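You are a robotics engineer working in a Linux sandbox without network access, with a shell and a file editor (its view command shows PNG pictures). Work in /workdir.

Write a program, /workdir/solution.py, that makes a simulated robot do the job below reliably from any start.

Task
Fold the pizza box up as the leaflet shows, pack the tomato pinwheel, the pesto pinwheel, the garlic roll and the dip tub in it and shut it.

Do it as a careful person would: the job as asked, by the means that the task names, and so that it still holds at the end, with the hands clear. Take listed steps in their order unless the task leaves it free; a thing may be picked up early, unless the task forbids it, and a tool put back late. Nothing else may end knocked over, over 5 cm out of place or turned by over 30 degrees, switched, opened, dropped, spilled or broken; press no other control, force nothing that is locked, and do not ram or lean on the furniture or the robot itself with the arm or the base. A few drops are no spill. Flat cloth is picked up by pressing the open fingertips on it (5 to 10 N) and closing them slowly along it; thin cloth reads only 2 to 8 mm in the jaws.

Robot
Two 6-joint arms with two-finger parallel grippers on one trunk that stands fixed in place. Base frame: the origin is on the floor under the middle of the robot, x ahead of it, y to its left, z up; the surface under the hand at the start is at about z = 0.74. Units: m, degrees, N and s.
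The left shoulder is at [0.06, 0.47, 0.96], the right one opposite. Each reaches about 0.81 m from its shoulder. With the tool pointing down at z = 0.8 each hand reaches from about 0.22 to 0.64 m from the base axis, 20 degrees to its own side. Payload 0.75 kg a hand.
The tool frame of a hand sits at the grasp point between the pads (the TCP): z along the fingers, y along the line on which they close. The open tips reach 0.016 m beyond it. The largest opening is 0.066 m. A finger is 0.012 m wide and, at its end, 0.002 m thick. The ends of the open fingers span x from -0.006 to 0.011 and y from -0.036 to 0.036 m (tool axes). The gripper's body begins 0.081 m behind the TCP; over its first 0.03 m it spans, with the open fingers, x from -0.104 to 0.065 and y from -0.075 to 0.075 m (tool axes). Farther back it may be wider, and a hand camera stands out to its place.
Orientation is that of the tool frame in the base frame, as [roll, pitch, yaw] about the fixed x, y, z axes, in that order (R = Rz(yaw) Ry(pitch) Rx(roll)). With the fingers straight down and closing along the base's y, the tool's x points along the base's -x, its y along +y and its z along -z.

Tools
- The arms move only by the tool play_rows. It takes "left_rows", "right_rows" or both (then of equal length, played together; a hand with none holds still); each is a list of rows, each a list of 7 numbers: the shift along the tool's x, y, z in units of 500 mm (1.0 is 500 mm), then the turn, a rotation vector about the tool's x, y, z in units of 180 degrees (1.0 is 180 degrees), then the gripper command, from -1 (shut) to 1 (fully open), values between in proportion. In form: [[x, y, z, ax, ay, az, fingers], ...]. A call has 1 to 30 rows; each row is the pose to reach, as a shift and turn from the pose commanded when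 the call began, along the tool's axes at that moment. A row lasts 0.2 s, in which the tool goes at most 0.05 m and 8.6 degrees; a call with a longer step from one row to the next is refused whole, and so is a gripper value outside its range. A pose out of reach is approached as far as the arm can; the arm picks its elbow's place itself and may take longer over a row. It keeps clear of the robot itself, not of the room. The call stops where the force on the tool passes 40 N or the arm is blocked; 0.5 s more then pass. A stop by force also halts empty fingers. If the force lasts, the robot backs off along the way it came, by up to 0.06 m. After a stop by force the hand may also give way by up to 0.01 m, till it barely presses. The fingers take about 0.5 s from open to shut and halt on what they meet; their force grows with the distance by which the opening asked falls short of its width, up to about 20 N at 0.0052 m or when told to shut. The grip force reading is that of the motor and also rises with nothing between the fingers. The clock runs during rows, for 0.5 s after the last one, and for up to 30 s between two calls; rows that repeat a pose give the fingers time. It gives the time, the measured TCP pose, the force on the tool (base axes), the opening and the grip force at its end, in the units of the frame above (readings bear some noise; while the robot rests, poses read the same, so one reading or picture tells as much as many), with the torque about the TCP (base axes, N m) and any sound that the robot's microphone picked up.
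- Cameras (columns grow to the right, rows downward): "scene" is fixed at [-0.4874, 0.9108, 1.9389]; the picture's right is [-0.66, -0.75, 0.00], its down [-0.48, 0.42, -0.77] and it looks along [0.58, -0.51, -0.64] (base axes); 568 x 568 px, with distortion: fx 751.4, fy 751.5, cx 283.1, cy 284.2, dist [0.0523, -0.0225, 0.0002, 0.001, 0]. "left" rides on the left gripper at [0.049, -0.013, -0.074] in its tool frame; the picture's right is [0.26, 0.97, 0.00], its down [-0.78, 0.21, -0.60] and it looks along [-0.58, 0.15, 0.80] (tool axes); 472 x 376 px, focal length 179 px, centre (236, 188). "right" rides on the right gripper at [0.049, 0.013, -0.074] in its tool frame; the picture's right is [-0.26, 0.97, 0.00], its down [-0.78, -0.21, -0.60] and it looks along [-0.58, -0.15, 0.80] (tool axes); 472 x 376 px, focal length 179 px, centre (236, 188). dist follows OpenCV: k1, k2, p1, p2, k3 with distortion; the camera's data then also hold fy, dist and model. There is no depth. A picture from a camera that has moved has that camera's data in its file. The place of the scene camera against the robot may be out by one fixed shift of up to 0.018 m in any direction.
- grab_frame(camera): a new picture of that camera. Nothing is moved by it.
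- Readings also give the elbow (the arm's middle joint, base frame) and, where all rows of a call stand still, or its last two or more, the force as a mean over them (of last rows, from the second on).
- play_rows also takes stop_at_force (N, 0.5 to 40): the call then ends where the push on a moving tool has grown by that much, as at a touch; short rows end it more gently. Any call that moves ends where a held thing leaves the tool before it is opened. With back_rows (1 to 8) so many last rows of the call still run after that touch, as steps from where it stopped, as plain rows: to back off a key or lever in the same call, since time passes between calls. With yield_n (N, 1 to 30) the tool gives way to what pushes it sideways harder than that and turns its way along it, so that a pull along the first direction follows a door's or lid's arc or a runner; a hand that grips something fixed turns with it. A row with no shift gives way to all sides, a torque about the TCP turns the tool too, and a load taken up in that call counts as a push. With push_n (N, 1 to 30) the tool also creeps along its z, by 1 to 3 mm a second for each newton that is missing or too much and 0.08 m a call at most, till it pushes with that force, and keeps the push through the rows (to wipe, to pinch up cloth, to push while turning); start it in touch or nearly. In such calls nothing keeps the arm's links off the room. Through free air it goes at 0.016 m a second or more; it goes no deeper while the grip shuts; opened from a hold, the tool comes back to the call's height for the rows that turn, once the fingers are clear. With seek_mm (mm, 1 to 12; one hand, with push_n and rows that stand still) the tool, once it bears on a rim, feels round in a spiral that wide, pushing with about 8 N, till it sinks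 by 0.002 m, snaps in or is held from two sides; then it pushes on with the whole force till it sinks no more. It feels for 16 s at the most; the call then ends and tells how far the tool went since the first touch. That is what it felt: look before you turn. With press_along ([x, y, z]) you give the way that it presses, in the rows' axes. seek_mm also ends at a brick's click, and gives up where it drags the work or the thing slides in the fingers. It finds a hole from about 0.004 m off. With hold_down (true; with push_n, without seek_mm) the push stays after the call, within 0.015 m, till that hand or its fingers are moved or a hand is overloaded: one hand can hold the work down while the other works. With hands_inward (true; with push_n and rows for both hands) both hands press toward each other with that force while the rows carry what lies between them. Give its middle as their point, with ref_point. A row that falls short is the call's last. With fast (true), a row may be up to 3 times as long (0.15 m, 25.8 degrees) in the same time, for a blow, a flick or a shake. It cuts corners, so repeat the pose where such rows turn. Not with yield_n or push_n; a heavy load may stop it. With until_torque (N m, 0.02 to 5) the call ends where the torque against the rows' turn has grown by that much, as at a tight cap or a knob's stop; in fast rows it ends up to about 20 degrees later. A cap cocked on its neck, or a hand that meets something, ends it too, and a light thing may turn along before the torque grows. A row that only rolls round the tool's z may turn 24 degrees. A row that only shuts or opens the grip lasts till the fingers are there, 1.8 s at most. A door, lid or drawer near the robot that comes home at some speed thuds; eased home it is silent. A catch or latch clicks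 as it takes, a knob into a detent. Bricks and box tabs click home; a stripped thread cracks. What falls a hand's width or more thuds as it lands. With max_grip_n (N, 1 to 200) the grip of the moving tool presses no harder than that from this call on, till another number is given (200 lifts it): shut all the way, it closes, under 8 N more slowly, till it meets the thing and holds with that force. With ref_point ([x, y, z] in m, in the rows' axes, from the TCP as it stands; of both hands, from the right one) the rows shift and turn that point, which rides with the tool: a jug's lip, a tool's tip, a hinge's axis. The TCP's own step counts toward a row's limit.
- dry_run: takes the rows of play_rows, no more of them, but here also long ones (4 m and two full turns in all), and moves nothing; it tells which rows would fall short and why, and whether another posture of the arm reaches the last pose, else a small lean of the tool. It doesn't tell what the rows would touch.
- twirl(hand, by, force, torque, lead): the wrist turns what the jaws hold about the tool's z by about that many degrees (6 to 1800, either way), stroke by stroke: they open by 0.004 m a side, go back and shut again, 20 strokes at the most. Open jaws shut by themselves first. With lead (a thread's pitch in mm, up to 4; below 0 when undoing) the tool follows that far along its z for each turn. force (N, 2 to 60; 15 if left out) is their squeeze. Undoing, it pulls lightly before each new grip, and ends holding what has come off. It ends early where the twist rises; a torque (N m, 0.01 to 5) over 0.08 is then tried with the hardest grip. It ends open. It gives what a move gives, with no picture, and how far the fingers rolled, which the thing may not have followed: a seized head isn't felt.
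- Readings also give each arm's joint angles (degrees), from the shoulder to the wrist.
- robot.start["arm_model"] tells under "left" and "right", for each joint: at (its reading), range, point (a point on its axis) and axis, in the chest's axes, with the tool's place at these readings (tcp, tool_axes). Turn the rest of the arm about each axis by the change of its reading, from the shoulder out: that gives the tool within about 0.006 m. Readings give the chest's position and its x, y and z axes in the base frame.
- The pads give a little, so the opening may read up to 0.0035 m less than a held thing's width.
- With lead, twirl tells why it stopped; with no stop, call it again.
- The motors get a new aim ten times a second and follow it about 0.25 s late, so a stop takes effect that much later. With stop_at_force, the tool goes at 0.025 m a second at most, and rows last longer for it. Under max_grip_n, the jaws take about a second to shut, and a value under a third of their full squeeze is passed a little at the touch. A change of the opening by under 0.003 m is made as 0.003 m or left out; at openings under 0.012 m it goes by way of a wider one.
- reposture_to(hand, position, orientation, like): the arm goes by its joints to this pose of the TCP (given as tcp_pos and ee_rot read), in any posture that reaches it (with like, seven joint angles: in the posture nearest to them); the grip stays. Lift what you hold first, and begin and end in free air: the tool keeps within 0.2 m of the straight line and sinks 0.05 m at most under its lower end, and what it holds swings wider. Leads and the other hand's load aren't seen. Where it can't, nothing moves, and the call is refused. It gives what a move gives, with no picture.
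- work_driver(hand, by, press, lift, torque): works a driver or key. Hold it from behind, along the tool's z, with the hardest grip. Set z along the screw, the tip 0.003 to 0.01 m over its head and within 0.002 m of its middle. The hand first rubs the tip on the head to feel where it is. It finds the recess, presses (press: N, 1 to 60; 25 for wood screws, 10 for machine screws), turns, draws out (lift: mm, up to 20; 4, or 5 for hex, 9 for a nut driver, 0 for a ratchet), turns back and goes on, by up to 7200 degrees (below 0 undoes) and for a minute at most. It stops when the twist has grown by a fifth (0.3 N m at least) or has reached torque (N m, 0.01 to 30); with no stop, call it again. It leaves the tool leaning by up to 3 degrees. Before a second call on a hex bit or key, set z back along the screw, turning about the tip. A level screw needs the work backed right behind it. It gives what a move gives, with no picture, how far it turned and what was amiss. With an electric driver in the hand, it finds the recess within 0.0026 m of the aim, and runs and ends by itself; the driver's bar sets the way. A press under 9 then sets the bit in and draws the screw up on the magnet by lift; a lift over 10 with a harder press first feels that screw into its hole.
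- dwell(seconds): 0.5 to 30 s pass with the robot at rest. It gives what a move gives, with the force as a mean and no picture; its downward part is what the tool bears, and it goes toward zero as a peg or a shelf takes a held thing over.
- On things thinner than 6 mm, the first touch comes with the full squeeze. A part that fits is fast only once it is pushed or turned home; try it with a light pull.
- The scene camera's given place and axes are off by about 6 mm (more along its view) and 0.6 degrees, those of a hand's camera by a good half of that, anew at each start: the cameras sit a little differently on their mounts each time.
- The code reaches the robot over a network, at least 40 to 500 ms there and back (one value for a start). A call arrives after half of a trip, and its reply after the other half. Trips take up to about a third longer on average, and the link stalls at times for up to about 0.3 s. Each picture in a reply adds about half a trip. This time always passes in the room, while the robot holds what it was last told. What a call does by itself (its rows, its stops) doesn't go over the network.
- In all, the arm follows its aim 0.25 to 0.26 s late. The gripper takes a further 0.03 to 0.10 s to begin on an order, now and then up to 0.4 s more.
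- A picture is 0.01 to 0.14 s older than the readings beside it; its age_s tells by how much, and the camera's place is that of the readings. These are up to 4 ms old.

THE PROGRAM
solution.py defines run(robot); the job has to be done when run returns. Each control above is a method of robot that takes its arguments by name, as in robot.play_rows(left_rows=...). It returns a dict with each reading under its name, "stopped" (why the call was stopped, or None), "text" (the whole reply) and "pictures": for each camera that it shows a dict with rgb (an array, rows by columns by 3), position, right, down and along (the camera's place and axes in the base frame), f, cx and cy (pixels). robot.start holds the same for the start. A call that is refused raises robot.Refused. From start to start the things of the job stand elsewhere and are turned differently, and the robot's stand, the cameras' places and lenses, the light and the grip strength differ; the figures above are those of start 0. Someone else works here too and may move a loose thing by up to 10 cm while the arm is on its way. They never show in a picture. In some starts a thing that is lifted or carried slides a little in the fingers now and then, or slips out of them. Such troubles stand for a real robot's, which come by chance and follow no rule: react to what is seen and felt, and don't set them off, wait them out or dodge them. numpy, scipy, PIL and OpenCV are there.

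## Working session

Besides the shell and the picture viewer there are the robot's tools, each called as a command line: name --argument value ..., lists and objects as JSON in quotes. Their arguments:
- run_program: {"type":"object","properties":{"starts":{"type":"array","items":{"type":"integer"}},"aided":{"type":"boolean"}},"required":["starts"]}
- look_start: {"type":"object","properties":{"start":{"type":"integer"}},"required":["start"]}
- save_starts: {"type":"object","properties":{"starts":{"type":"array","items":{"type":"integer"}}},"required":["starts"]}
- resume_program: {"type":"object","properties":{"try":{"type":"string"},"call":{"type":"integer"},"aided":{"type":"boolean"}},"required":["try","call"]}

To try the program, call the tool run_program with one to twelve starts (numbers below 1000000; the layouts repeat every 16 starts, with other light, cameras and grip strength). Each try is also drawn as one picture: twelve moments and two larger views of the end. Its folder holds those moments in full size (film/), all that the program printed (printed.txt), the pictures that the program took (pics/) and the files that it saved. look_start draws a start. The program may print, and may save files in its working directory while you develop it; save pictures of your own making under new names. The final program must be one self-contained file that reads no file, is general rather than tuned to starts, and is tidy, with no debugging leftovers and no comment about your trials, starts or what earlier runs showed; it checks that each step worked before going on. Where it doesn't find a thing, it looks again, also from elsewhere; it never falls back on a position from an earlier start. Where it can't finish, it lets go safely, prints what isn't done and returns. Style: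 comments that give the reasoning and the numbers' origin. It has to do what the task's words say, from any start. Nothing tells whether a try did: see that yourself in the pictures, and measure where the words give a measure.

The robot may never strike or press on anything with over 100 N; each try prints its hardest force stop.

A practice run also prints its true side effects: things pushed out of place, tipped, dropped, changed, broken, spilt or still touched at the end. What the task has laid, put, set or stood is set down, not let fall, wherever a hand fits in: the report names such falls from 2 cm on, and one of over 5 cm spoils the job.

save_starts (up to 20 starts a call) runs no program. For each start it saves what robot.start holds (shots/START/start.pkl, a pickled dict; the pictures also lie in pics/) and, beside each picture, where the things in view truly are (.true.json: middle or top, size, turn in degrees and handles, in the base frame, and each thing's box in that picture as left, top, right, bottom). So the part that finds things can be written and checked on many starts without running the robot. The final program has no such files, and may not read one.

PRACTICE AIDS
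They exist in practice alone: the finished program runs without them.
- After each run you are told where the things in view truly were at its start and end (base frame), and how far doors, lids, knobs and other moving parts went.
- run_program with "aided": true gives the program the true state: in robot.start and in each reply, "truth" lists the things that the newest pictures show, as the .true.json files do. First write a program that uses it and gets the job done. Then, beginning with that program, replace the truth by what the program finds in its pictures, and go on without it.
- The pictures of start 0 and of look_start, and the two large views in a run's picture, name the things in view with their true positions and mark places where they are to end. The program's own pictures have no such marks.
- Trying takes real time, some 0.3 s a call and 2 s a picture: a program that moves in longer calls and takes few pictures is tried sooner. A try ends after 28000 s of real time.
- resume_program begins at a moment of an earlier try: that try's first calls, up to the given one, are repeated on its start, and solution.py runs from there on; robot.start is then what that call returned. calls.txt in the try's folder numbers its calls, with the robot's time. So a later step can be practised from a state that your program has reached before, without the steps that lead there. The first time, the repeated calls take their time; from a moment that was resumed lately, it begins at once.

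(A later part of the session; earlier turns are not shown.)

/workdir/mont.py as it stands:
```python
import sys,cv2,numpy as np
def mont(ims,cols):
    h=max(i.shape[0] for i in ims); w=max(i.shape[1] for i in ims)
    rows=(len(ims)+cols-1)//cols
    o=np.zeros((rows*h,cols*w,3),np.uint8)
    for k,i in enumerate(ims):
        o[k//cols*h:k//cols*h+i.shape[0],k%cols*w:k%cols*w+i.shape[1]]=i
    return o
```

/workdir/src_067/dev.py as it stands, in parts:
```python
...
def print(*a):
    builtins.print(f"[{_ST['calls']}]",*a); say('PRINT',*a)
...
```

```bash
cd /workdir && cat src/e_job.py src/d_move.py
```

```text
# ---------------------------------------------------------------- handling card

# Each hand leans away from its own shoulder; that adds reach and keeps the two hands apart.
AWAY = {"left": -Y, "right": Y}
# A crease yields at about 0.12 N m, so a flap takes 3 to 4.5 N; this much holds the card against that.
PIN_FORCE = 15
# The pads give, so one 3 mm card reads about 2 mm in the jaws, and none reads 0.
ONE_CARD = (0.8, 6)
# For sliding the blank: hand, its spots (250 mm from the other's, as a lever for turning), azimuth and force.
DRAG = (("left", [(-10, 50)], -55, 13), ("right", [(30, -200), (-30, -200)], 35, 9))


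def jaws(across, ramp, along, lean):
    """Tool axes that close along `across`, tips ahead by `ramp` that way and by `lean` toward `along`."""
    down = across * sin(ramp) - UP * cos(ramp)
    z, x = down * cos(lean) + along * sin(lean), down * sin(lean) - along * cos(lean)
    return np.array([x, np.cross(z, x), z]).T


def tip_drop(R):
    """How far the lowest corner of a fingertip (10 by 2 mm) hangs under its middle."""
    return 5 * abs(R[2, 0]) + 2 * abs(R[2, 1])


def kept(angle):
    """The angle that a crease springs back to after a bend; a fit to this card's behaviour."""
    return max(0.0, 0.55 * angle - 4)


class Hook:
    """The flat inner face of one open finger, as a ramp under a flap's edge. All in the box frame."""

    def __init__(self, hand, crease, out, lengths, ramp, along, lean):
        self.hand, self.crease, self.out, self.lengths = hand, vec(*crease, CARD / 2), out, np.atleast_1d(lengths)
        self.R = jaws(-out, ramp, along, lean)
        self.middle = (-out * cos(ramp) + UP * sin(ramp)) * OPEN / 2
        # The inner face itself slopes by 4 degrees.
        self.slope = 86 - ramp

    def at(self, out, up, push=NONE):
        """The tip keeps 2.5 mm off the table: pushed along it tip first, it would dig in."""
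        p = self.crease + self.out * out
        p[2] = max(up, tip_drop(self.R) + 2.5)
        return p + self.middle, self.R, OPEN, push

    def bending(self, angles, force):
        """The pose that holds the flap at these angles, one a crease, the tip a little way past its edge."""
        slopes, depth = np.cumsum(angles), min(13, self.lengths.sum() / 4)
        angle, face = slopes[-1], max(slopes[-1], self.slope)
        out = self.lengths @ cos(slopes) + CARD / 2 * sin(angle) - depth * cos(face)
        up = self.lengths @ sin(slopes) + CARD / 2 * (1 - cos(angle)) - depth * sin(face)
        return self.at(out, up, (UP * cos(angle) - self.out * sin(angle)) * force)

    def path(self, start, end, force=0.0, count=8):
        return [self.bending(a, force * min(1, a / 70)) for a in np.linspace(start, end, count)]


class Bench(Rig):
    """Looks and moves in the box frame. A point of a path is (tips, tool axes[, gap[, push in N]])."""

    held = None

    def angle(self, name):
        return self.est.angles()[name]

    def yaw(self):
        return self.est.x[BOX_AT + 3]

    def survey(self, *options):
        """Find the box anew with all cameras, and choose among sets of crease angles if some are given."""
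        cams = [self.look(name) for name in ("scene", *HANDS)]
        before = self.est.box()[1]
        for _ in range(2):
            if options:
                for name, angle in self.est.choose(cams, options).items():
                    self.est.expect(name, angle, 6)
            if not self.est.search(cams, 120, np.arange(-30, 31, 3))[0]:
                break
        for cam in cams:
            self.est.update(cam)
        return norm(self.est.box()[1] - before)

    def recheck(self):
        """A last look from just above, before a hand goes in."""
        if self.survey() > 20:
            raise Trouble("the box has been moved")

    def measure(self, name, expected):
        self.survey(*({name: a} for a in (expected, *range(0, 101, 10))))
        return self.angle(name)

    def confirm(self, name, expected, least):
        if self.measure(name, expected) < least:
            raise Trouble(f"the {name} stands at {self.angle(name):.0f} degrees only")

    def world(self, point):
        B, c = self.est.box()
        return (c + B @ point[0], B @ point[1]) + tuple(point[2:3]) + tuple(B @ f for f in point[3:])

    def go(self, hand, point):
        self.arm[hand].relax()
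        self.travel(hand, *self.world(point)[:3])

    def slide(self, step, rest=0, **paths):
        self.move(step=step, rest=rest, **{h: [self.world(p) for p in path] for h, path in paths.items()})

    def here(self, hand):
        B, c = self.est.box()
        p, R = self.arm[hand].aim()
        return B.T @ (p - c), B.T @ R

    def lift(self, hand, by=60):
        arm = self.arm[hand]
        p, R = arm.aim()
        arm.trim = np.zeros(6)
        self.move(step=12, **{hand: [(p, R, arm.gap, NONE), (p + UP * 10, R), (p + UP * by, R)]})

    def stance(self, hand, paths, avoid=()):
        """Which of some paths leaves most room for the hand's body and keeps the joints off their limits."""
        arm, other = self.arm[hand], self.arm[OTHER[hand]]
        swept = [balls(other.hand, other.goal, other.gap)]
        swept += [balls(other.hand, other.joints_for(*self.world(p)[:2]), p[2]) for p in avoid]
        swept, costs, self.shape = np.concatenate(swept), {}, self.est.panels()
        for k, path in enumerate(paths):
            points = [self.world(p)[:3] for p in path]
            if not all(arm.reaches(p, R) for p, R, _ in points):
                continue
            joints = np.array([arm.joints_for(p, R) for p, R, _ in points])
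            if abs(np.diff(joints, axis=0)).max(initial=0) > 60:
                continue
            margins = []
            for q, (_, _, gap) in zip(joints, points):
                b = balls(hand, q, gap)
                margins.append([apart(b, swept), *self.distances(b[8:]).values(), 3 * (q[4] - 12), 5 * (69 - q[1]),
                                2 * (q[2] - 20), 130 - abs(q[3]), 2 * (168 - abs(q[5]))])
            # Margins in mm, and joint angles scaled to match; the smallest ones weigh most.
            costs[k] = np.exp(-np.min(margins, 0) / 12).sum()
        if not costs:
            raise Trouble(f"the {hand} hand can't reach the box")
        return min(costs, key=costs.get)

    def pin(self, hand, spots, avoid):
        """Press the card on the table with shut fingertips, out of the way of the other hand's path."""
        B, c = self.est.box()
        paths = []
        for x, y in spots:
            away = B.T @ (c - SHOULDER[hand]) + [x, y, 0]
            for swerve, lean, roll in product((-60, -30, 0, 30, 60), (15, 27, 39, 50), (-90, -45, 0, 45, 90)):
                R = tool(atan2(away[1], away[0]) + swerve, lean, roll)
                paths.append([(vec(x, y, CARD + tip_drop(R)), R, 0)])
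        p, R, _ = paths[self.stance(hand, paths, avoid)][0]
        self.go(hand, (p + UP * 30, R, 0))
        self.slide(6, **{hand: [(p, R), (p, R, 0, -UP * PIN_FORCE)]})

    def crease(self, hook, name, end, force):
        """With a finger under a flap and the card pinned, bend the flap over to `end` and let it come back."""
        hand, other = hook.hand, OTHER[hook.hand]
        pin, bends = self.here(other), [22, 100] + [135] * (end > 150) + [end]
        for a, b in zip(bends, bends[1:]):
            path = hook.path(a, b, force)
            # The pinning arm gives way sideways too, so it leans into the other's push.
            self.slide(5, **{hand: path, other: [pin + (0, -PIN_FORCE * UP - 0.7 * p[3] * [1, 1, 0]) for p in path]})
            self.settle(hand, most=8, tries=1 + (b == end))
        self.arm[hand].trim = np.zeros(6)
        self.slide(8, **{hand: hook.path(end, kept(end) - 12), other: [pin + (0, -PIN_FORCE * UP)]})
        self.est.expect(name, kept(end), 8)
        self.lift(hand, 50)
        self.lift(other)
        self.est.shaken(5, 2)

    def drag(self, x, y, yaw):
        """Slide the blank with a hand on the base and one on the lid. The fingertips slip too, so look and repeat."""
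        for _ in range(7):
            B, c = self.est.box()
            shift, by = B.T @ (vec(x, y, c[2]) - c), wrap(yaw - self.yaw())
            if norm(shift) < 10 and abs(by) < 4:
                return
            by, paths = np.clip(by, -50, 50), {}
            shares = np.linspace(0, 1, 3 + int((norm(shift) + 3.5 * abs(by)) / 6))
            for hand, spots, azimuth, force in DRAG:
                ways = [[(shift * k + Rz(by * k) @ vec(*spot, 4), B.T @ tool(azimuth, lean), 0) for k in shares]
                        for spot, lean in product(spots, (0, 8, 16, 24, 32))]
                way = ways[self.stance(hand, [(way[0], way[-1]) for way in ways])]
                self.go(hand, (way[0][0] + 35 * UP, *way[0][1:]))
                # Each arm leans into the friction, or it would trail behind.
                push = force * (0.5 * unit(way[-1][0] - way[0][0]) - UP)
                paths[hand] = [way[0], way[0] + (-UP * force,)] + [point + (push,) for point in way[1:]]
            self.recheck()
            self.slide(6, **{hand: path[:2] for hand, path in paths.items()})
            self.slide(15, **{hand: path[2:] for hand, path in paths.items()})
            self.slide(12, **{hand: [(p, R, 0, NONE), (p + UP * 15, R), (p + UP * 80, R, OPEN)]
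                              for hand, (*_, (p, R, _, _)) in paths.items()})
            self.est.moved(*self.world((shift, B))[0][:2], self.yaw() + by, 8)
            self.survey()
        raise Trouble("the blank doesn't follow the hands")

    def wall_pose(self, name, y, angle, lean, hand, up=32):
        s = 1 if name == "far" else -1
        p = vec(s * (81.5 + up * cos(angle)), y, CARD / 2 + up * sin(angle))
        return p, jaws(-s * X, 90 - angle, AWAY[hand], lean)

    def pinch(self, hand, pose, widths):
        """Come down over an upright wall and shut on it. `pose(rise)` is the grip so far above its place."""
        self.go(hand, pose(42) + (38,))
        self.recheck()
        self.slide(8, rest=3, **{hand: [pose(38) + (38,), pose(0) + (38,), pose(0) + (0,)]})
        if not widths[0] < self.arm[hand].width < widths[1]:
            raise Trouble(f"the {hand} hand has missed the wall")

    def grip_far(self, hand, y, lean):
        if self.held != (hand, y):
            self.pinch(hand, lambda rise: self.wall_pose("far", y, self.angle("far"), lean, hand, 32 + rise), ONE_CARD)
            self.held = hand, y

    def grip_front(self, x=0):
        if self.held != ("front", x):
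            self.pinch("left", lambda rise: (vec(x, 83, 33 + rise), jaws(Y, 0, X, 25)), (5, 14))
            self.held = "front", x

    def let_go(self, hand):
        p, R = self.here(hand)
        self.slide(8, **{hand: [(p, R, 0, NONE), (p, R, 26), (p + UP * 50, R)]})
        self.est.shaken(3, 2)
        self.held = None

    def carry(self, hand, x, y, yaw):
        """Slide the gripped box over the table to where both arms reach well for the next fold."""
        point = self.here(hand)
        self.est.moved(x, y, yaw, 4)
        self.arm[hand].push = NONE
        self.slide(7, **{hand: [point]})

    def pitch(self, hand, about, by, push=NONE):
        """Turn the gripped box about the line y = about on the table; the front rises for by > 0."""
        (p, R), pivot = self.here(hand), vec(0, about, 0)
        self.slide(4, **{hand: [(pivot + Rx(by) @ (p - pivot), Rx(by) @ R, 0, push)]})

    def upright(self, hand, to, force):
        """Turn the gripped far side about its crease and bear down on it."""
        p, R = self.here(hand)
        Q, pivot = Ry(atan2(-R[2, 2], -R[0, 2]) - to), vec(81.5, 0, CARD / 2)
        self.slide(4, **{hand: [(pivot + Q @ (p - pivot), Q @ R, 0, -UP * force)]})
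        self.est.expect("far", to, 3)

    def get_under(self, hook, depth=14):
        """The flap is in the air: straddle its edge from above, then slide one finger beneath it."""
        n = hook.lengths.sum()
        self.slide(8, **{hook.hand: [hook.at(n + 14, 30), hook.at(n + 8, 0), hook.at(n - depth, 0)]})




# ---------------------------------------------------------------- moving

# Where a joint comes to rest against its command (degrees), after rising and after falling:
# a fixed part plus a part per N m of the arm's weight. Measured on slow steps in free air.
TRAIL_RISING = (vec(-0.18, -0.27, -0.49, -0.15, -0.25, -0.1), vec(0, 0.061, 0.11, 0, 0.27, 0))
TRAIL_FALLING = (vec(0.17, 0.62, 0.21, 0.15, 0.19, 0.1), vec(0, 0.242, 0.167, 0, 0.27, 0))
# The middle of the line between the two fingertips, in tool axes.
TIP = vec(2.5, 0, 16)
OPEN = 66.0
# The joints' servo stiffness (N m a degree) and the range that they may be sent to.
STIFFNESS = vec(2.5, 4.6, 4.0, 1.4, 0.65, 0.2)
LOWEST, HIGHEST = vec(-170, -100, 14, -170, 4, -170), vec(170, 69, 170, 170, 120, 170)
OTHER = {"left": "right", "right": "left"}
# Parked, a hand is beside the work and out of the scene camera's line to it.
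PARK = {"left": (vec(330, 400, 980), tool(-10, 10)), "right": (vec(330, -400, 980), tool(10, 10))}


class Arm:
    """One arm: its joints as read (q) and as wanted (goal), and the pose last sent, which allows for their give."""

    def __init__(self, hand, reading, estimate):
        self.hand, self.est = hand, estimate
        self.read(reading)
        self.gap = OPEN
        self.halt()

    def halt(self):
        """At the start and after a stop the last command is known only from where the arm has sagged to."""
        self.goal, self.way, self.adrift = self.q.copy(), np.zeros(6), True
        self.sent = forward(self.hand, self.q - self.trail(self.q))[:2]
        self.relax()

    def read(self, r):
        h = self.hand
        p, R = np.array(r[h + "_tcp_pos"]) * 1000, Rotation.from_euler("xyz", r[h + "_ee_rot"], degrees=True)
        self.q = inverse(h, p, R.as_matrix())
        if self.q is None:
            self.q = np.delete(r[h + "_joint angles"], 2) * (vec(-1, 1, 1, -1, 1, -1) if h == "left" else 1)
        self.width = r[h + "_grip_width"] * 1000

    def trail(self, q):
        load = weight_torque(self.hand, q)
        rising, falling = (a + b * load for a, b in (TRAIL_RISING, TRAIL_FALLING))
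        return (rising * (1 + self.way) + falling * (1 - self.way)) / 2

    def pose(self, q=None):
        """Where the fingertips truly are, and the tool's true axes."""
        q = self.q if q is None else q
        p, R = forward(self.hand, q + self.est.joint_error(self.hand, q))[:2]
        return p + R @ TIP, R

    def aim(self):
        return self.pose(self.goal)

    def lag(self):
        return norm(self.aim()[0] - self.pose()[0])

    def reaches(self, p, R):
        q = inverse(self.hand, p - R @ TIP, R)
        return q is not None and (q >= LOWEST).all() and (q <= HIGHEST).all()

    def joints_for(self, p, R):
        q = inverse(self.hand, p - R @ TIP, R)
        if not self.reaches(p, R):
            raise Trouble(f"the {self.hand} arm can't reach {np.round(p)}")
        return q - self.est.joint_error(self.hand, q)

    def relax(self):
        self.push, self.trim = np.zeros(3), np.zeros(6)

    def lever(self, q):
        """Joint torques (N m) for each newton at the fingertips."""
        p, R, axes, at = forward(self.hand, q)
        return np.cross(axes, p + R @ TIP - at) / 1000

    def command(self, q):
        """The pose to send so that the joints come to rest at q, given the way each one turns."""
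        self.way = np.clip(self.way + (q - self.goal) / 0.06, -1, 1)
        self.goal = q
        return forward(self.hand, q - self.trail(q) + self.trim + self.lever(q) @ self.push / STIFFNESS)[:2]


class Rig:
    """The robot with both arms steered by true fingertip poses."""

    def __init__(self, robot):
        self.robot, self.reply, self.est, self.clicks = robot, robot.start, Estimate(), 0
        self.arm = {h: Arm(h, robot.start, self.est) for h in HANDS}
        # What the arms keep out of on their way, as corners of blocks: furniture and the zone of the board.
        self.blocks = {"table": ((265, -900, 0), (2000, 900, 740)), "stand": ((-900, -900, 0), (180, 900, 838)),
                       "leaflet": ((640, -240, 0), (900, 240, 1050)), "board": ((290, 185, 0), (700, 420, BOARD)),
                       "food": ((295, 200, 0), (695, 410, 783))}

    def took(self, reply):
        self.reply = reply
        self.clicks += str(reply.get("heard")).count("click")
        for arm in self.arm.values():
            arm.read(reply)

    def anchor(self, hand):
        """Rows are relative to the last command, so where that is in doubt it is set by an absolute move."""
        p, R = self.arm[hand].sent
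        angles = Rotation.from_matrix(R).as_euler("xyz", degrees=True)
        self.took(self.robot.reposture_to(hand=hand, position=(p / 1000).tolist(), orientation=angles.tolist(),
                                          like=self.reply[hand + "_joint angles"]))
        if self.reply["stopped"]:
            self.give_up(self.reply["stopped"])
        self.arm[hand].adrift = False

    def give_up(self, why):
        """A stop of either arm drops the commands of both."""
        for arm in self.arm.values():
            arm.halt()
        raise Trouble(why)

    def play(self, tracks, **options):
        """tracks: for each hand a list of (joints, gap), one a row."""
        count = max(len(t) for t in tracks.values())
        poses = {h: [self.arm[h].sent + (self.arm[h].gap,)] for h in tracks}
        for k in range(count):
            new = {}
            for h, track in tracks.items():
                q, gap, *push = track[min(k, len(track) - 1)]
                self.arm[h].push = push[0] if push else self.arm[h].push
                new[h] = self.arm[h].command(q) + (gap,)
            # The limits of a row are 50 mm and 8.6 degrees.
            parts = int(np.ceil(max(1, *(max(norm(new[h][0] - poses[h][-1][0]) / 48,
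                                             norm(turn_vec(poses[h][-1][1].T @ new[h][1])) / 8.3) for h in tracks))))
            for h, (p, R, gap) in new.items():
                p0, R0, _ = poses[h][-1]
                w = turn_vec(R0.T @ R)
                poses[h] += [(p0 + (p - p0) * j / parts, R0 @ turn(w * j / parts), gap) for j in range(1, parts + 1)]
        first, total = 1, len(poses[h])
        for h in tracks:
            if self.arm[h].adrift:
                self.anchor(h)
        while first < total:
            rows = {}
            for h in tracks:
                arm, part = self.arm[h], poses[h][first:first + 30]
                p0, R0 = arm.sent
                rows[h + "_rows"] = [np.r_[R0.T @ (p - p0) / 500, turn_vec(R0.T @ R) / 180,
                                           np.clip(2 * gap / OPEN - 1, -1, 1)].tolist() for p, R, gap in part]
                arm.sent, arm.gap = part[-1][:2], part[-1][2]
            self.took(self.robot.play_rows(**rows, **options))
            stopped = self.reply["stopped"] or next((k for k in self.reply if "out of reach" in k), None)
            brush = re.search(r"row (\d+) \((\w+) hand\): the held thing left", stopped or "")
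            if brush and poses[brush[2]][first + int(brush[1]) - 1][2] > 0:
                # Card between open fingers passes for a held thing. Nothing is lost, so take up the commands again.
                first += int(brush[1])
                for h, arm in self.arm.items():
                    arm.sent = poses[h][first - 1][:2] if h in tracks else arm.sent
                    self.anchor(h)
            elif stopped:
                self.give_up(stopped)
            else:
                first += 30

    def track(self, hand, points, step):
        """Rows along straight lines through (tip, axes[, gap[, push]]) points, `step` mm a row."""
        arm = self.arm[hand]
        (p0, R0), gap0, push0, rows = arm.aim(), arm.gap, arm.push, []
        for point in points:
            p, R, gap, push = tuple(point) + (gap0, push0)[len(point) - 2:]
            w = turn_vec(R0.T @ R)
            n = int(np.ceil(max(norm(p - p0) / step, norm(w) / min(7.0, step * 0.6), abs(gap - gap0) / (2 * step),
                                norm(push - push0) / 6, 1e-3)))
            for k in np.arange(1, n + 1) / n:
                rows.append((arm.joints_for(p0 + (p - p0) * k, R0 @ turn(w * k)), gap0 + (gap - gap0) * k,
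                             push0 + (push - push0) * k))
            p0, R0, gap0, push0 = p, R, gap, push
        if step < 8:
            # Take up the joints' friction before the tips have anywhere to go.
            lead = rows[0][0] - arm.goal
            rows.insert(0, (arm.goal + np.clip(lead, -0.12, 0.12), arm.gap))
        return rows

    def move(self, step=35.0, rest=0, options=None, **paths):
        tracks = {h: self.track(h, path, step) for h, path in paths.items()}
        self.play({h: t + t[-1:] * rest for h, t in tracks.items()}, **options or {})

    def distances(self, spheres):
        """How far some spheres are from the furniture, the food and the box."""
        p, r = spheres[:, :3], spheres[:, 3]
        to_block = lambda p, lo, hi: (np.linalg.norm(p - np.clip(p, lo, hi), axis=1) - r).min()
        far = {name: to_block(p, lo, hi) for name, (lo, hi) in self.blocks.items()}
        far["box"] = min(to_block((p - t) @ R, *PANEL_BLOCK[name]) for name, (R, t) in self.shape.items())
        return far

    def room(self, hand, q, gap):
        mine, other = balls(hand, q + self.est.joint_error(hand, q), gap), self.arm[OTHER[hand]]
        return dict(self.distances(mine), arm=apart(mine, balls(other.hand, other.goal, other.gap)))

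    def route(self, hand, q1, gap):
        """Joint rows through free air: straight in the joints if that is clear, else over the top."""
        arm = self.arm[hand]
        self.shape = self.est.panels()
        widest = max(gap, arm.gap)
        free = lambda q: min(self.room(hand, q, widest).values())

        def raised(q, by):
            p, R = arm.pose(q)
            back = unit((SHOULDER[hand] - p) * [1, 1, 0])
            for share in (0, 0.3, 0.6, 1):
                if arm.reaches(p + by * (UP + share * back), R):
                    return arm.joints_for(p + by * (UP + share * back), R)
            return q

        def rows(*stops):
            out = []
            for a, b in zip(stops, stops[1:]):
                n = int(np.ceil(max(abs(b - a) / vec(3, 3, 3.5, 6, 6, 7)) + 1e-6))
                out += [a + (b - a) * k / n for k in range(1, n + 1)]
            return out

        q0, home = arm.goal, arm.joints_for(*PARK[hand])
        enough = min(15, free(q0) - 1, free(q1) - 1)
        ways = [(), *[(raised(q0, by), raised(q1, by)) for by in (30, 70, 120)]]
        ways += [(ways[2][0], home, ways[2][1]), (ways[3][0], home, ways[3][1])]
        best = None
        for way in ways:
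            track = rows(q0, *way, q1)
            least = min(map(free, track))
            if best is None or least > best[0]:
                best = least, track
            if least >= enough:
                break
        if best[0] < min(enough, 0) - 3:
            raise Trouble(f"the {hand} hand has no free way")
        return best[1]

    def travel(self, hand, p, R, gap, rest=0):
        track = self.route(hand, self.arm[hand].joints_for(p, R), gap)
        self.play({hand: [(q, gap) for q in track + track[-1:] * rest]})

    def settle(self, hand, within=1.5, most=12.0, tries=3):
        """Make up for the give of the joints under load, by at most `most` mm."""
        arm = self.arm[hand]
        for _ in range(tries):
            miss = arm.lag()
            if miss < within or most <= 0:
                break
            arm.trim = arm.trim + (arm.goal - arm.q) * min(0.9, most / miss)
            most -= 0.9 * miss
            self.play({hand: [(arm.goal, arm.gap)] * 2})

    def look(self, name):
        pic = self.robot.grab_frame(camera=name)["pictures"][name]
        cam = self.est.place(Camera(name, pic, self.arm[name].q if name in HANDS else None))
        for hand, arm in self.arm.items():
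            if hand != name:
                cam.hide(balls(hand, arm.q + self.est.joint_error(hand, arm.q), arm.gap))
        return cam

    def park(self, hand):
        self.arm[hand].relax()
        self.travel(hand, *PARK[hand], OPEN)

    def withdraw(self):
        """From any state: let go, draw both hands back along their fingers and up, and park them."""
        for hand, arm in self.arm.items():
            p, R = arm.pose()
            arm.goal, arm.trim = arm.q, np.zeros(6)
            gap = min(OPEN, max(arm.gap, arm.width + 20))
            way = [p - 30 * R[:, 2] + up * UP for up in (0, 35, 70) if p[2] + up < TABLE + 160]
            with suppress(Trouble):
                self.move(step=10, options={"max_grip_n": 200},
                          **{hand: [(p, R, gap, NONE)] + [(to, R) for to in way if arm.reaches(to, R)]})
        for hand in sorted(HANDS, key=lambda h: -self.arm[h].pose()[0][2]):
            self.park(hand)
```

```bash
cd /workdir && sed -n 300,325p src/f_job.py && cat sm.sh lg.sh build.py && python3 build.py && wc -l solution.py
```

```text
    # ---- the lid's flaps

    def float_lid(self, again=0):
        """Crease the back a little, so that it keeps the lid a finger's height off the table."""
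        self.grip_front()
        self.carry("left", 438, 55, -3)
        hook = Hook("right", (0, -86.5), -Y, vec(50.1, 162.4, 41.3), 35, X, 15)
        self.go("right", hook.at(270, 65))
        self.recheck()
        self.pitch("left", 88, -7)
        self.get_under(hook)
        self.pitch("left", 88, 7, -5 * UP)
        top = 41 + 4 * again
        self.slide(10, right=[hook.bending((a, min(a, 9), 1), 0.5) for a in np.linspace(6, top, 5)])
        down = [hook.bending((a, 0, 0), 0) for a in np.linspace(top, 6, 5)]
        self.slide(12, right=down + [hook.at(275, 25), hook.at(275, 80)])
        self.let_go("left")
        self.survey(*({"back": a} for a in (9, 0, 3, 6, 12, 15)))
        if self.angle("back") < 5.5:
            raise Trouble("the lid lies on the table")

    def lid_flap(self, again, name, hand, end, place):
        """Hook a flap of the floating lid, pin the lid down and bend the flap over to `end`."""
        s = {"far wing": 1, "near wing": -1, "flap": 0}[name]
        # The wings have to find their way in by themselves; the flap is pushed in later.
#!/bin/bash
# summary of a run: troubles, stops and the last state
for d in runs/$1*; do echo "== $d $(grep -c . $d/calls.txt) calls"; grep -E 'PRINT|Error|passed its limit|out of reach' $d/log.txt | grep -v '!!' | cut -c1-130; grep '== done' $d/log.txt | tail -1 | cut -c1-200; done
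#!/bin/bash
# lg.sh run from to [width]
awk -F'[][]' -v a=$2 -v b=$3 '$2>=a && $2<=b' runs/$1*/log.txt | grep -v -E '^\[[0-9]+\] (park|lift|settle|anchor|withdraw|find_blank)[^=]*(=[^=]*=[^=]*)?$' | sed -e 's/ the commanded pose.*//' -e 's/ [0-9.]*s$//' -e 's/tomat=[^ ]* //; s/pesto=[^ ]* //; s/garli=[^ ]* //; s/dipt=[^ ]* //' | cut -c1-${4:-150}
#!/usr/bin/env python3
"""build.py final | build.py [stop=TITLE] [RUN CHECKPOINT]"""
import sys,glob,pickle,base64,zlib
s='\n\n'.join(open(f).read().strip('\n')+'\n' for f in sorted(glob.glob('src/[a-y]_*.py')))
args=[a for a in sys.argv[1:] if not a.startswith('stop=')]; stop=next((a[5:] for a in sys.argv if a.startswith('stop=')),None)
if args!=['final']:
    res=None
    if args:
        run=glob.glob(f'runs/{args[0]}*')[0]; ck=pickle.load(open(run+'/ck.pkl','rb'))
        name=next(k for k in ck if args[1] in k); n,st=ck[name]
        res=(n,base64.b64encode(zlib.compress(st)).decode(),name); print('resume',run,n,name)
    s+=f'RESUME={res!r}\nSTOP={stop!r}\n'+open('src/dev.py').read()
compile(s,'solution.py','exec'); open('solution.py','w').write(s)
1853 solution.py
```

run_program --starts '[1007,1009,1002]' --aided true

```text
start 1007: the program ran to its end; ended at 839 s after 411 calls; force stops 0; side effects: none; picture: runs/069_start1007/film.png
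truly, at the start (base frame, m): pizza box middle [0.462, -0.059, 0.741], turned 172.0 degrees; tomato pinwheel middle [0.397, 0.281, 0.764], turned -74.0 degrees; pizza box inside top [0.461, -0.06, 0.743], turned 172.0 degrees; pesto pinwheel middle [0.471, 0.328, 0.764], turned 56.0 degrees; garlic roll middle [0.513, 0.251, 0.767], turned -104.0 degrees; dip tub middle [0.585, 0.299, 0.767], turned -104.0 degrees; pizza box right side middle [0.356, -0.044, 0.741], turned to 0.0 degrees (shut 90.0, open 0.0); pizza box right front ear middle [0.371, 0.067, 0.741], turned to -0.0 degrees (shut 90.0, open 0.0); pizza box right back ear middle [0.341, -0.155, 0.741], turned to 0.0 degrees (shut 90.0, open 0.0); pizza box front wall middle [0.476, 0.052, 0.741], turned to -0.0 degrees (shut 90.0, open 0.0); pizza box wall top middle [0.48, 0.08, 0.741], turned to -0.0 degrees (shut 90.0, open 0.0); pizza box back wall middle [0.447, -0.169, 0.741], turned to -0.0 degrees (shut 90.0, open 0.0); pizza box inner wall middle [0.484, 0.108, 0.741], turned to 0.0 degrees (shut 90.0, open 0.0); serving board middle [0.49, 0.29, 0.746], turned -104.0 degrees; pizza box left side middle [0.567, -0.073, 0.741], turned to 0.0 degrees (shut 90.0, open 0.0); pizza box left front ear middle [0.582, 0.039, 0.741], turned to -0.0 degrees (shut 90.0, open 0.0)
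truly, at the end (base frame, m): pizza box middle [0.4, -0.028, 0.741], turned -176.0 degrees; pizza box inside top [0.4, -0.03, 0.743], turned -176.0 degrees; serving board middle [0.49, 0.29, 0.746], turned -104.0 degrees; pizza box right back ear middle [0.352, -0.114, 0.767], turned to 91.9 degrees (shut 90.0, open 0.0); pizza box back wall middle [0.406, -0.116, 0.767], turned to 87.6 degrees (shut 90.0, open 0.0); pizza box wall top middle [0.394, 0.055, 0.792], turned to 83.7 degrees (shut 90.0, open 0.0); pizza box front wall middle [0.394, 0.058, 0.767], turned to 89.5 degrees (shut 90.0, open 0.0); pizza box lid flap middle [0.395, 0.047, 0.775], turned to 88.5 degrees (shut 90.0, open 0.0); pizza box inner wall middle [0.394, 0.051, 0.768], turned to 95.5 degrees (shut 90.0, open 0.0); pizza box lid middle [0.4, -0.035, 0.793], turned to 91.0 degrees (shut 90.0, open 0.0); pizza box right lid wing middle [0.326, -0.037, 0.774], turned to 97.0 degrees (shut 90.0, open 0.0); pizza box right side middle [0.318, -0.034, 0.767], turned to 89.4 degrees (shut 90.0, open 0.0)
truly, parts that move: pizza box right side turns from 90 (shut) to 0 (open) degrees: 0 at the start, -8.4 to 145 on the way, 89.4 at the end; pizza box right front ear turns from 90 (shut) to 0 (open) degrees: -0 at the start, -22.3 to 155.8 on the way, 89.6 at the end; pizza box right back ear turns from 90 (shut) to 0 (open) degrees: 0 at the start, -22.3 to 172 on the way, 91.9 at the end; pizza box front wall turns from 90 (shut) to 0 (open) degrees: -0 at the start, -0 to 91 on the way, 89.5 at the end; pizza box wall top turns from 90 (shut) to 0 (open) degrees: -0 at the start, -0 to 98.1 on the way, 83.7 at the end; pizza box back wall turns from 90 (shut) to 0 (open) degrees: -0 at the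 start, -1.7 to 90.6 on the way, 87.6 at the end; pizza box inner wall turns from 90 (shut) to 0 (open) degrees: 0 at the start, 0 to 110.7 on the way, 95.5 at the end; pizza box left side turns from 90 (shut) to 0 (open) degrees: 0 at the start, 0 to 139.2 on the way, 89.4 at the end
[411] The box is folded, packed and shut.

start 1009: the program ran to its end; ended at 832 s after 431 calls; force stops 1, the hardest at 40 N; side effects: none; picture: runs/069_start1009/film.png
truly, at the start (base frame, m): pizza box middle [0.445, -0.038, 0.741], turned 170.0 degrees; tomato pinwheel middle [0.37, 0.253, 0.764], turned -40.0 degrees; pizza box inside top [0.445, -0.04, 0.743], turned 170.0 degrees; pesto pinwheel middle [0.404, 0.334, 0.764], turned 90.0 degrees; garlic roll middle [0.483, 0.295, 0.767], turned -70.0 degrees; dip tub middle [0.515, 0.375, 0.767], turned -70.0 degrees; pizza box right side middle [0.341, -0.019, 0.741], turned to 0.0 degrees (shut 90.0, open 0.0); pizza box right back ear middle [0.321, -0.128, 0.741], turned to 0.0 degrees (shut 90.0, open 0.0); serving board middle [0.442, 0.314, 0.746], turned -70.0 degrees; pizza box right front ear middle [0.361, 0.092, 0.741], turned to -0.0 degrees (shut 90.0, open 0.0); pizza box back wall middle [0.425, -0.148, 0.741], turned to -0.0 degrees (shut 90.0, open 0.0); pizza box front wall middle [0.466, 0.072, 0.741], turned to -0.0 degrees (shut 90.0, open 0.0); pizza box wall top middle [0.471, 0.1, 0.741], turned to -0.0 degrees (shut 90.0, open 0.0); pizza box right lid wing middle [0.31, -0.239, 0.741], turned to 0.0 degrees (shut 90.0, open 0.0); pizza box inner wall middle [0.476, 0.127, 0.741], turned to 0.0 degrees (shut 90.0, open 0.0); pizza box left side middle [0.55, -0.058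, 0.741], turned to 0.0 degrees (shut 90.0, open 0.0)
truly, at the end (base frame, m): pizza box middle [0.395, -0.03, 0.741], turned -176.0 degrees; pizza box inside top [0.395, -0.031, 0.743], turned -176.0 degrees; serving board middle [0.445, 0.312, 0.746], turned -70.0 degrees; pizza box right back ear middle [0.348, -0.116, 0.767], turned to 90.9 degrees (shut 90.0, open 0.0); pizza box back wall middle [0.402, -0.117, 0.767], turned to 87.6 degrees (shut 90.0, open 0.0); pizza box wall top middle [0.388, 0.054, 0.792], turned to 88.6 degrees (shut 90.0, open 0.0); pizza box front wall middle [0.388, 0.057, 0.767], turned to 89.4 degrees (shut 90.0, open 0.0); pizza box inner wall middle [0.389, 0.05, 0.767], turned to 90.6 degrees (shut 90.0, open 0.0); pizza box lid middle [0.395, -0.037, 0.791], turned to 92.9 degrees (shut 90.0, open 0.0); pizza box right lid wing middle [0.321, -0.039, 0.771], turned to 96.4 degrees (shut 90.0, open 0.0); pizza box right side middle [0.313, -0.036, 0.767], turned to 89.4 degrees (shut 90.0, open 0.0)
truly, parts that move: pizza box right side turns from 90 (shut) to 0 (open) degrees: 0 at the start, -3.8 to 142.9 on the way, 89.4 at the end; pizza box right back ear turns from 90 (shut) to 0 (open) degrees: 0 at the start, -17.7 to 172 on the way, 90.9 at the end; pizza box right front ear turns from 90 (shut) to 0 (open) degrees: -0 at the start, -17.7 to 155.9 on the way, 89.6 at the end; pizza box back wall turns from 90 (shut) to 0 (open) degrees: -0 at the start, -0.7 to 90.6 on the way, 87.6 at the end; pizza box front wall turns from 90 (shut) to 0 (open) degrees: -0 at the start, -0 to 91.2 on the way, 89.4 at the end; pizza box wall top turns from 90 (shut) to 0 (open) degrees: -0 at the start, -0 to 97.4 on the way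, 88.6 at the end; pizza box right lid wing turns from 90 (shut) to 0 (open) degrees: 0 at the start, 0 to 172 on the way, 96.4 at the end; pizza box inner wall turns from 90 (shut) to 0 (open) degrees: 0 at the start, 0 to 109.1 on the way, 90.6 at the end
[332] packing the pesto pinwheel: stopped in row 7 (left hand): the held thing left the tool; the commanded pose is now the measured one
[431] The box is folded, packed and shut.

start 1002: the program ran to its end; ended at 994 s after 398 calls; force stops 0; side effects: none; picture: runs/069_start1002/film.png
truly, at the start (base frame, m): pizza box middle [0.412, -0.052, 0.741], turned -162.0 degrees; tomato pinwheel middle [0.396, 0.335, 0.764], turned -83.0 degrees; pizza box inside top [0.412, -0.053, 0.743], turned -162.0 degrees; pesto pinwheel middle [0.476, 0.371, 0.764], turned 47.0 degrees; garlic roll middle [0.507, 0.289, 0.767], turned -113.0 degrees; dip tub middle [0.585, 0.325, 0.767], turned -113.0 degrees; pizza box right front ear middle [0.276, 0.023, 0.741], turned to -0.0 degrees (shut 90.0, open 0.0); pizza box front wall middle [0.378, 0.055, 0.741], turned to -0.0 degrees (shut 90.0, open 0.0); pizza box right side middle [0.31, -0.084, 0.741], turned to 0.0 degrees (shut 90.0, open 0.0); pizza box wall top middle [0.369, 0.082, 0.741], turned to -0.0 degrees (shut 90.0, open 0.0); pizza box inner wall middle [0.361, 0.108, 0.741], turned to 0.0 degrees (shut 90.0, open 0.0); pizza box left front ear middle [0.479, 0.088, 0.741], turned to -0.0 degrees (shut 90.0, open 0.0); pizza box right back ear middle [0.344, -0.19, 0.741], turned to 0.0 degrees (shut 90.0, open 0.0); pizza box left side middle [0.513, -0.019, 0.741], turned to 0.0 degrees (shut 90.0, open 0.0); pizza box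 back wall middle [0.446, -0.158, 0.741], turned to -0.0 degrees (shut 90.0, open 0.0); serving board middle [0.49, 0.33, 0.746], turned -113.0 degrees
truly, at the end (base frame, m): pizza box middle [0.398, -0.024, 0.741], turned -175.0 degrees; pizza box inside top [0.398, -0.026, 0.743], turned -175.0 degrees; serving board middle [0.49, 0.33, 0.746], turned -113.0 degrees; pizza box right back ear middle [0.351, -0.11, 0.767], turned to 93.1 degrees (shut 90.0, open 0.0); pizza box back wall middle [0.405, -0.111, 0.767], turned to 87.8 degrees (shut 90.0, open 0.0); pizza box wall top middle [0.391, 0.059, 0.792], turned to 90.4 degrees (shut 90.0, open 0.0); pizza box front wall middle [0.391, 0.062, 0.767], turned to 89.4 degrees (shut 90.0, open 0.0); pizza box lid flap middle [0.392, 0.051, 0.772], turned to 88.0 degrees (shut 90.0, open 0.0); pizza box lid middle [0.398, -0.031, 0.792], turned to 91.7 degrees (shut 90.0, open 0.0); pizza box right lid wing middle [0.324, -0.034, 0.773], turned to 98.7 degrees (shut 90.0, open 0.0); pizza box right side middle [0.316, -0.031, 0.767], turned to 89.5 degrees (shut 90.0, open 0.0)
truly, parts that move: pizza box right front ear turns from 90 (shut) to 0 (open) degrees: -0 at the start, -17.1 to 156.7 on the way, 89.6 at the end; pizza box front wall turns from 90 (shut) to 0 (open) degrees: -0 at the start, -0 to 91.1 on the way, 89.4 at the end; pizza box right side turns from 90 (shut) to 0 (open) degrees: 0 at the start, -6.3 to 142.5 on the way, 89.5 at the end; pizza box wall top turns from 90 (shut) to 0 (open) degrees: -0 at the start, -0 to 97.7 on the way, 90.4 at the end; pizza box inner wall turns from 90 (shut) to 0 (open) degrees: 0 at the start, 0 to 106.7 on the way, 88.7 at the end; pizza box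 left front ear turns from 90 (shut) to 0 (open) degrees: -0 at the start, -6.9 to 142.2 on the way, 89.6 at the end; pizza box right back ear turns from 90 (shut) to 0 (open) degrees: 0 at the start, -17 to 172 on the way, 93.1 at the end; pizza box left side turns from 90 (shut) to 0 (open) degrees: 0 at the start, 0 to 138.1 on the way, 89.6 at the end
[398] The box is folded, packed and shut.
```

```bash
cd /workdir && ./sm.sh 069; grep -n -i 'passed\|force' runs/069_start1009/log.txt | head; cat pv.py; grep -n '' runs/068_start1007/calls.txt | sed -n '255,380p' | cut -c1-140
```

```text
== runs/069_start1002 398 calls
[398] PRINT The box is folded, packed and shut.
[394] == done shutting the lid t 973.4 front=89 top=90 inner=89 back=88 lid=92 flap=88 far=90 ffe=90 fbe=95 fw=92 near=90 nfe=90 nbe=93 nw=99
== runs/069_start1007 411 calls
[411] PRINT The box is folded, packed and shut.
[407] == done shutting the lid t 821.8 front=90 top=84 inner=96 back=88 lid=91 flap=88 far=89 ffe=90 fbe=93 fw=97 near=89 nfe=90 nbe=92 nw=97
== runs/069_start1009 431 calls
[332] PRINT packing the pesto pinwheel: stopped in row 7 (left hand): the held thing left the tool; the commanded pose is now the 
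[431] PRINT The box is folded, packed and shut.
[427] == done shutting the lid t 815.5 front=89 top=89 inner=91 back=88 lid=93 flap=87 far=89 ffe=90 fbe=92 fw=97 near=89 nfe=90 nbe=91 nw=96
264:[333] withdraw<withdraw l12 w=3.2 F=9  !! stopped in row 2 (left hand): the force on the tool passed its limit at 40 N (the readings are from after the stop); the commanded pose is now the measured one ['stopped in row 2 (left hand): the force on the tool passed its limit at 40 N (the readings are from after the stop); the commanded pose is now the measured one'] 
"pv.py RUN call... : the program's pictures at these calls"
import sys,pickle,glob,cv2,numpy as np
from mont import mont
L={e['call']:e for e in pickle.load(open(glob.glob(f'runs/{sys.argv[1]}*')[0]+'/log.pkl','rb'))}
ims=[]
for c in map(int,sys.argv[2:]):
    e=L[c]
    if 'jpg' not in e: print(c,'no picture'); continue
    im=cv2.imdecode(e['jpg'],1)[...,::-1].copy()
    if im.shape[0]>500: im=cv2.resize(im[60:360,150:527],(472,376))
    cv2.putText(im,str(c),(5,20),0,0.7,(0,255,255),2); ims.append(im)
cv2.imwrite('v/pv.png',mont(ims,min(3,len(ims))))
255:255 538.7 s grab_frame
256:256 538.8 s grab_frame
257:257 543.5 s play_rows
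258:258 547.6 s play_rows
259:259 547.7 s grab_frame
260:260 547.9 s grab_frame
261:261 548.0 s grab_frame
262:262 552.4 s play_rows
263:263 553.8 s play_rows
264:264 556.8 s play_rows
265:265 562.4 s play_rows
266:266 562.5 s grab_frame
267:267 562.6 s grab_frame
268:268 562.8 s grab_frame
269:269 566.6 s play_rows
270:270 571.5 s play_rows
271:271 574.1 s play_rows
272:272 578.0 s play_rows
273:273 579.0 s play_rows
274:274 581.5 s play_rows
275:275 582.5 s play_rows
276:276 585.2 s play_rows
277:277 586.2 s play_rows
278:278 587.3 s play_rows
279:279 589.5 s play_rows
280:280 591.4 s play_rows
281:281 593.9 s play_rows
282:282 599.0 s play_rows
283:283 599.1 s grab_frame
284:284 599.3 s grab_frame
285:285 599.5 s grab_frame
286:286 603.4 s play_rows
287:287 604.1 s play_rows
288:288 605.0 s play_rows
289:289 610.5 s play_rows
290:290 610.6 s grab_frame
291:291 610.8 s grab_frame
292:292 611.0 s grab_frame
293:293 617.4 s play_rows
294:294 617.5 s grab_frame
295:295 617.7 s grab_frame
296:296 617.8 s grab_frame
297:297 621.6 s play_rows
298:298 628.2 s play_rows
299:299 630.8 s play_rows
300:300 634.7 s play_rows
301:301 635.7 s play_rows
302:302 638.2 s play_rows
303:303 639.2 s play_rows
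304:304 641.6 s play_rows
305:305 642.6 s play_rows
306:306 643.6 s play_rows
307:307 645.9 s play_rows
308:308 647.7 s play_rows
309:309 650.2 s play_rows
310:310 655.1 s play_rows
311:311 655.2 s grab_frame
312:312 655.3 s grab_frame
313:313 655.5 s grab_frame
314:314 659.3 s play_rows
315:315 660.1 s play_rows
316:316 661.0 s play_rows
317:317 666.3 s play_rows
318:318 666.4 s grab_frame
319:319 666.6 s grab_frame
320:320 666.8 s grab_frame
321:321 672.8 s play_rows
322:322 672.9 s grab_frame
323:323 673.1 s grab_frame
324:324 673.3 s grab_frame
325:325 677.2 s play_rows
326:326 683.6 s play_rows
327:327 686.2 s play_rows
328:328 690.1 s play_rows
329:329 691.1 s play_rows
330:330 693.6 s play_rows
331:331 694.6 s play_rows
332:332 697.0 s play_rows
333:333 698.1 s play_rows
334:334 699.1 s play_rows
335:335 701.4 s play_rows
336:336 703.2 s play_rows
337:337 705.7 s play_rows
338:338 710.6 s play_rows
339:339 710.7 s grab_frame
340:340 710.9 s grab_frame
341:341 711.0 s grab_frame
342:342 714.9 s play_rows
343:343 715.8 s play_rows
344:344 716.6 s play_rows
345:345 721.7 s play_rows
346:346 721.8 s grab_frame
347:347 722.0 s grab_frame
348:348 722.1 s grab_frame
349:349 728.1 s play_rows
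350:350 728.2 s grab_frame
351:351 728.4 s grab_frame
352:352 728.5 s grab_frame
353:353 732.3 s play_rows
354:354 738.7 s play_rows
355:355 741.3 s play_rows
356:356 745.2 s play_rows
357:357 746.2 s play_rows
358:358 748.7 s play_rows
359:359 749.7 s play_rows
360:360 752.1 s play_rows
361:361 753.2 s play_rows
362:362 754.2 s play_rows
363:363 756.4 s play_rows
364:364 758.3 s play_rows
365:365 760.7 s play_rows
366:366 765.4 s play_rows
367:367 765.5 s grab_frame
368:368 765.7 s grab_frame
369:369 765.9 s grab_frame
370:370 769.6 s play_rows
371:371 769.9 s grab_frame
372:372 770.0 s grab_frame
373:373 770.2 s grab_frame
374:374 773.7 s play_rows
375:375 778.7 s play_rows
376:376 781.2 s play_rows
377:377 785.1 s play_rows
378:378 786.1 s play_rows
379:379 788.5 s play_rows
380:380 790.9 s play_rows
```

```bash
cd /workdir && ls runs/068_start1007/pics | head -5; ls runs/068_start1007/pics | wc -l; ls runs/068_start1007/pics | tail -60 | tr '\n' ' '; ls runs/068_start1007/film; ./lg.sh 069_start1009 318 345 220; cat mont.py
```

```text
000_left.json
000_left.png
000_right.json
000_right.png
000_scene.json
372
458_left.json 458_left.png 460_left.json 460_left.png 467_left.json 467_left.png 468_scene.json 468_scene.png 469_left.json 469_left.png 470_right.json 470_right.png 472_left.json 472_left.png 475_left.json 475_left.png 482_left.json 482_left.png 484_scene.json 484_scene.png 485_left.json 485_left.png 486_right.json 486_right.png 491_scene.json 491_scene.png 492_left.json 492_left.png 493_right.json 493_right.png 497_scene.json 497_scene.png 498_left.json 498_left.png 499_right.json 499_right.png 502_scene.json 502_scene.png 503_left.json 503_left.png 504_right.json 504_right.png 510_scene.json 510_scene.png 511_left.json 511_left.png 512_right.json 512_right.png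 520_scene.json 520_scene.png 521_left.json 521_left.png 522_right.json 522_right.png 525_scene.json 525_scene.png 526_left.json 526_left.png 527_right.json 527_right.png 00_0s.png
01_100s.png
02_175s.png
03_330s.png
04_463s.png
05_548s.png
06_666s.png
07_728s.png
08_806s.png
09_917s.png
10_952s.png
11_1005s.png
[318] pack l2 w=61.0 F=3  
[319] pack l7 w=64.0 F=5  
[320] == done packing the tomato pinwheel t 644.5 front=89 top=88 inner=91 back=8 flap=63 far=90 ffe=90 fbe=92 fw=97 near=89 nfe=90 nbe=92 nw=96
[323]    survey est [426.2  57.1 -12.8] err [-2.8  1.1  0.2] flap=66/63 fw=101/97 nw=110/96
[324] seek_food<pack l15 w=64.0 F=9  
[325]    food pesto pinwheel [402. 337. 752.] err [-2.  3.]
[326] pack l6 w=64.0 F=3  
[327]    food pesto pinwheel [401. 337. 752.] err [-3.  3.]
[328] pack l8 w=64.0 F=4  
[329] pack l4 w=52.9 F=5  
[330] pack l27 w=31.9 F=1  !! stopped in row 7 (left hand): the held thing left the tool;
[332] pack l12 w=0.0 F=33 
[332] PRINT packing the pesto pinwheel: stopped in row 7 (left hand): the held thing left the tool;
[343]    survey est [426.2  57.1 -12.8] err [-2.8  1.1  0.2] flap=66/63 fw=101/97 nw=110/96
[344] seek_food<pack l9 w=65.9 F=6  
[345]    food pesto pinwheel [408. 334. 752.] err [-2.  2.]
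import sys,cv2,numpy as np
def mont(ims,cols):
    h=max(i.shape[0] for i in ims); w=max(i.shape[1] for i in ims)
    rows=(len(ims)+cols-1)//cols
    o=np.zeros((rows*h,cols*w,3),np.uint8)
    for k,i in enumerate(ims):
        o[k//cols*h:k//cols*h+i.shape[0],k%cols*w:k%cols*w+i.shape[1]]=i
    return o
```

```bash
cd /workdir && cat > pf.py <<'E'
"pf.py RUN call... : pictures of a final-build run"
import sys,glob,cv2
from mont import mont
d=glob.glob(f'runs/{sys.argv[1]}*')[0]; ims=[]
for c in map(int,sys.argv[2:]):
    f=glob.glob(f'{d}/pics/{c:03d}_*.png')
    if not f: print(c,'none'); continue
    im=cv2.imread(f[0])
    if im.shape[0]>500: im=cv2.resize(im[60:360,150:527],(472,376))
    im=cv2.convertScaleAbs(im,alpha=1.5)
    cv2.putText(im,str(c),(5,20),0,0.7,(0,255,255),2); ims.append(im)
cv2.imwrite('v/pv.png',mont(ims,min(3,len(ims))))
E
python3 pf.py 068_start1007 266 267 268 294 295 296 350 351 352; grep -n '^\[33[0-9]\]\|^\[34[0-3]\]' runs/069_start1009/log.txt | cut -c1-260
```

```text
267 none
294 none
295 none
296 none
350 none
351 none
260:[330] pack l27 w=31.9 F=1  !! stopped in row 7 (left hand): the held thing left the tool; the commanded pose is now the measured one ['stopped in row 7 (left hand): the held thing left the tool; the commanded pose is now the measured one'] 
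261:[331] anchor<pack  
262:[332] pack l12 w=0.0 F=33 pesto=[410,333,763,0] 
263:[332] PRINT packing the pesto pinwheel: stopped in row 7 (left hand): the held thing left the tool; the commanded pose is now the measured one
264:[333] withdraw<withdraw l12 w=3.2 F=9  !! stopped in row 2 (left hand): the force on the tool passed its limit at 40 N (the readings are from after the stop); the commanded pose is now the measured one ['stopped in row 2 (left hand): the force on the tool 
265:[334] anchor<withdraw  
266:[335] withdraw<withdraw r1 w=65.9 F=2  
267:[336] park<withdraw r1 w=65.9 F=6  
268:[337] anchor<park  
269:[338] park<withdraw l15 w=65.9 F=7  
270:[339] park<pack r1 w=65.9 F=4  
271:[340] park<pack l1 w=65.9 F=7  
272:[343]    survey est [426.2  57.1 -12.8] err [-2.8  1.1  0.2] flap=66/63 fw=101/97 nw=110/96 0.7s
```

View /workdir/v/pv.png

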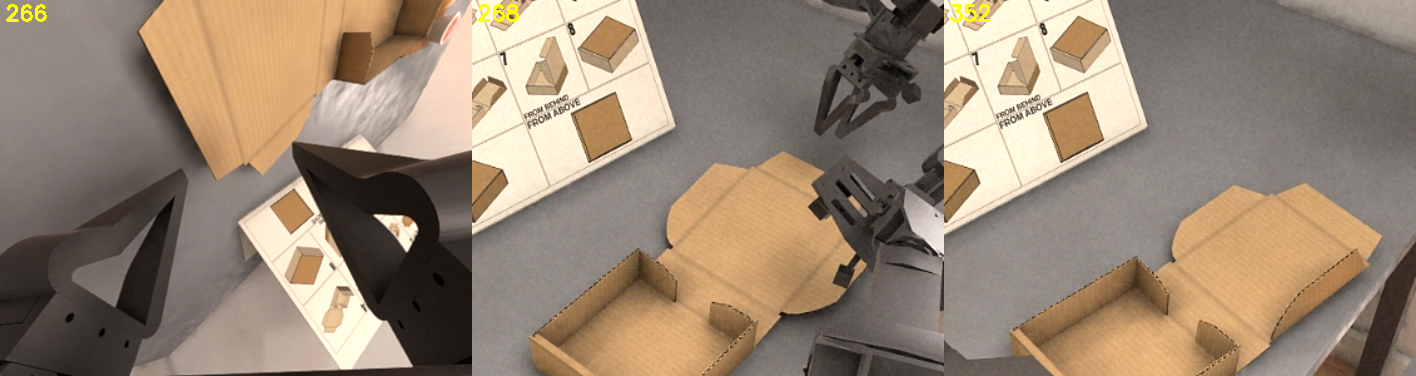

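```bash
cd /workdir && ls runs/068_start1007/pics | grep png | awk -F_ '$1>255 && $1<410' | tr '\n' ' '; tail -3 runs/068_start1007/calls.txt
```

```text
256_left.png 257_right.png 264_scene.png 265_left.png 266_right.png 268_scene.png 269_left.png 270_right.png 286_scene.png 287_left.png 288_right.png 291_scene.png 292_left.png 293_right.png 298_scene.png 299_left.png 300_right.png 316_scene.png 317_left.png 318_right.png 323_scene.png 324_left.png 325_right.png 327_scene.png 328_left.png 329_right.png 345_scene.png 346_left.png 347_right.png 352_scene.png 353_left.png 354_right.png 356_scene.png 357_left.png 358_right.png 374_scene.png 375_left.png 376_right.png 381_scene.png 382_left.png 383_right.png 385_scene.png 386_left.png 387_right.png 402_scene.png 403_left.png 404_right.png 406_scene.png 407_left.png 408_right.png 494 997.1 s play_rows
495 1001.0 s play_rows
496 1004.6 s play_rows
```

```bash
cd /workdir && python3 pf.py 068_start1007 298 299 300 327 328 329 385 386 387
```

```text
(no output)
```

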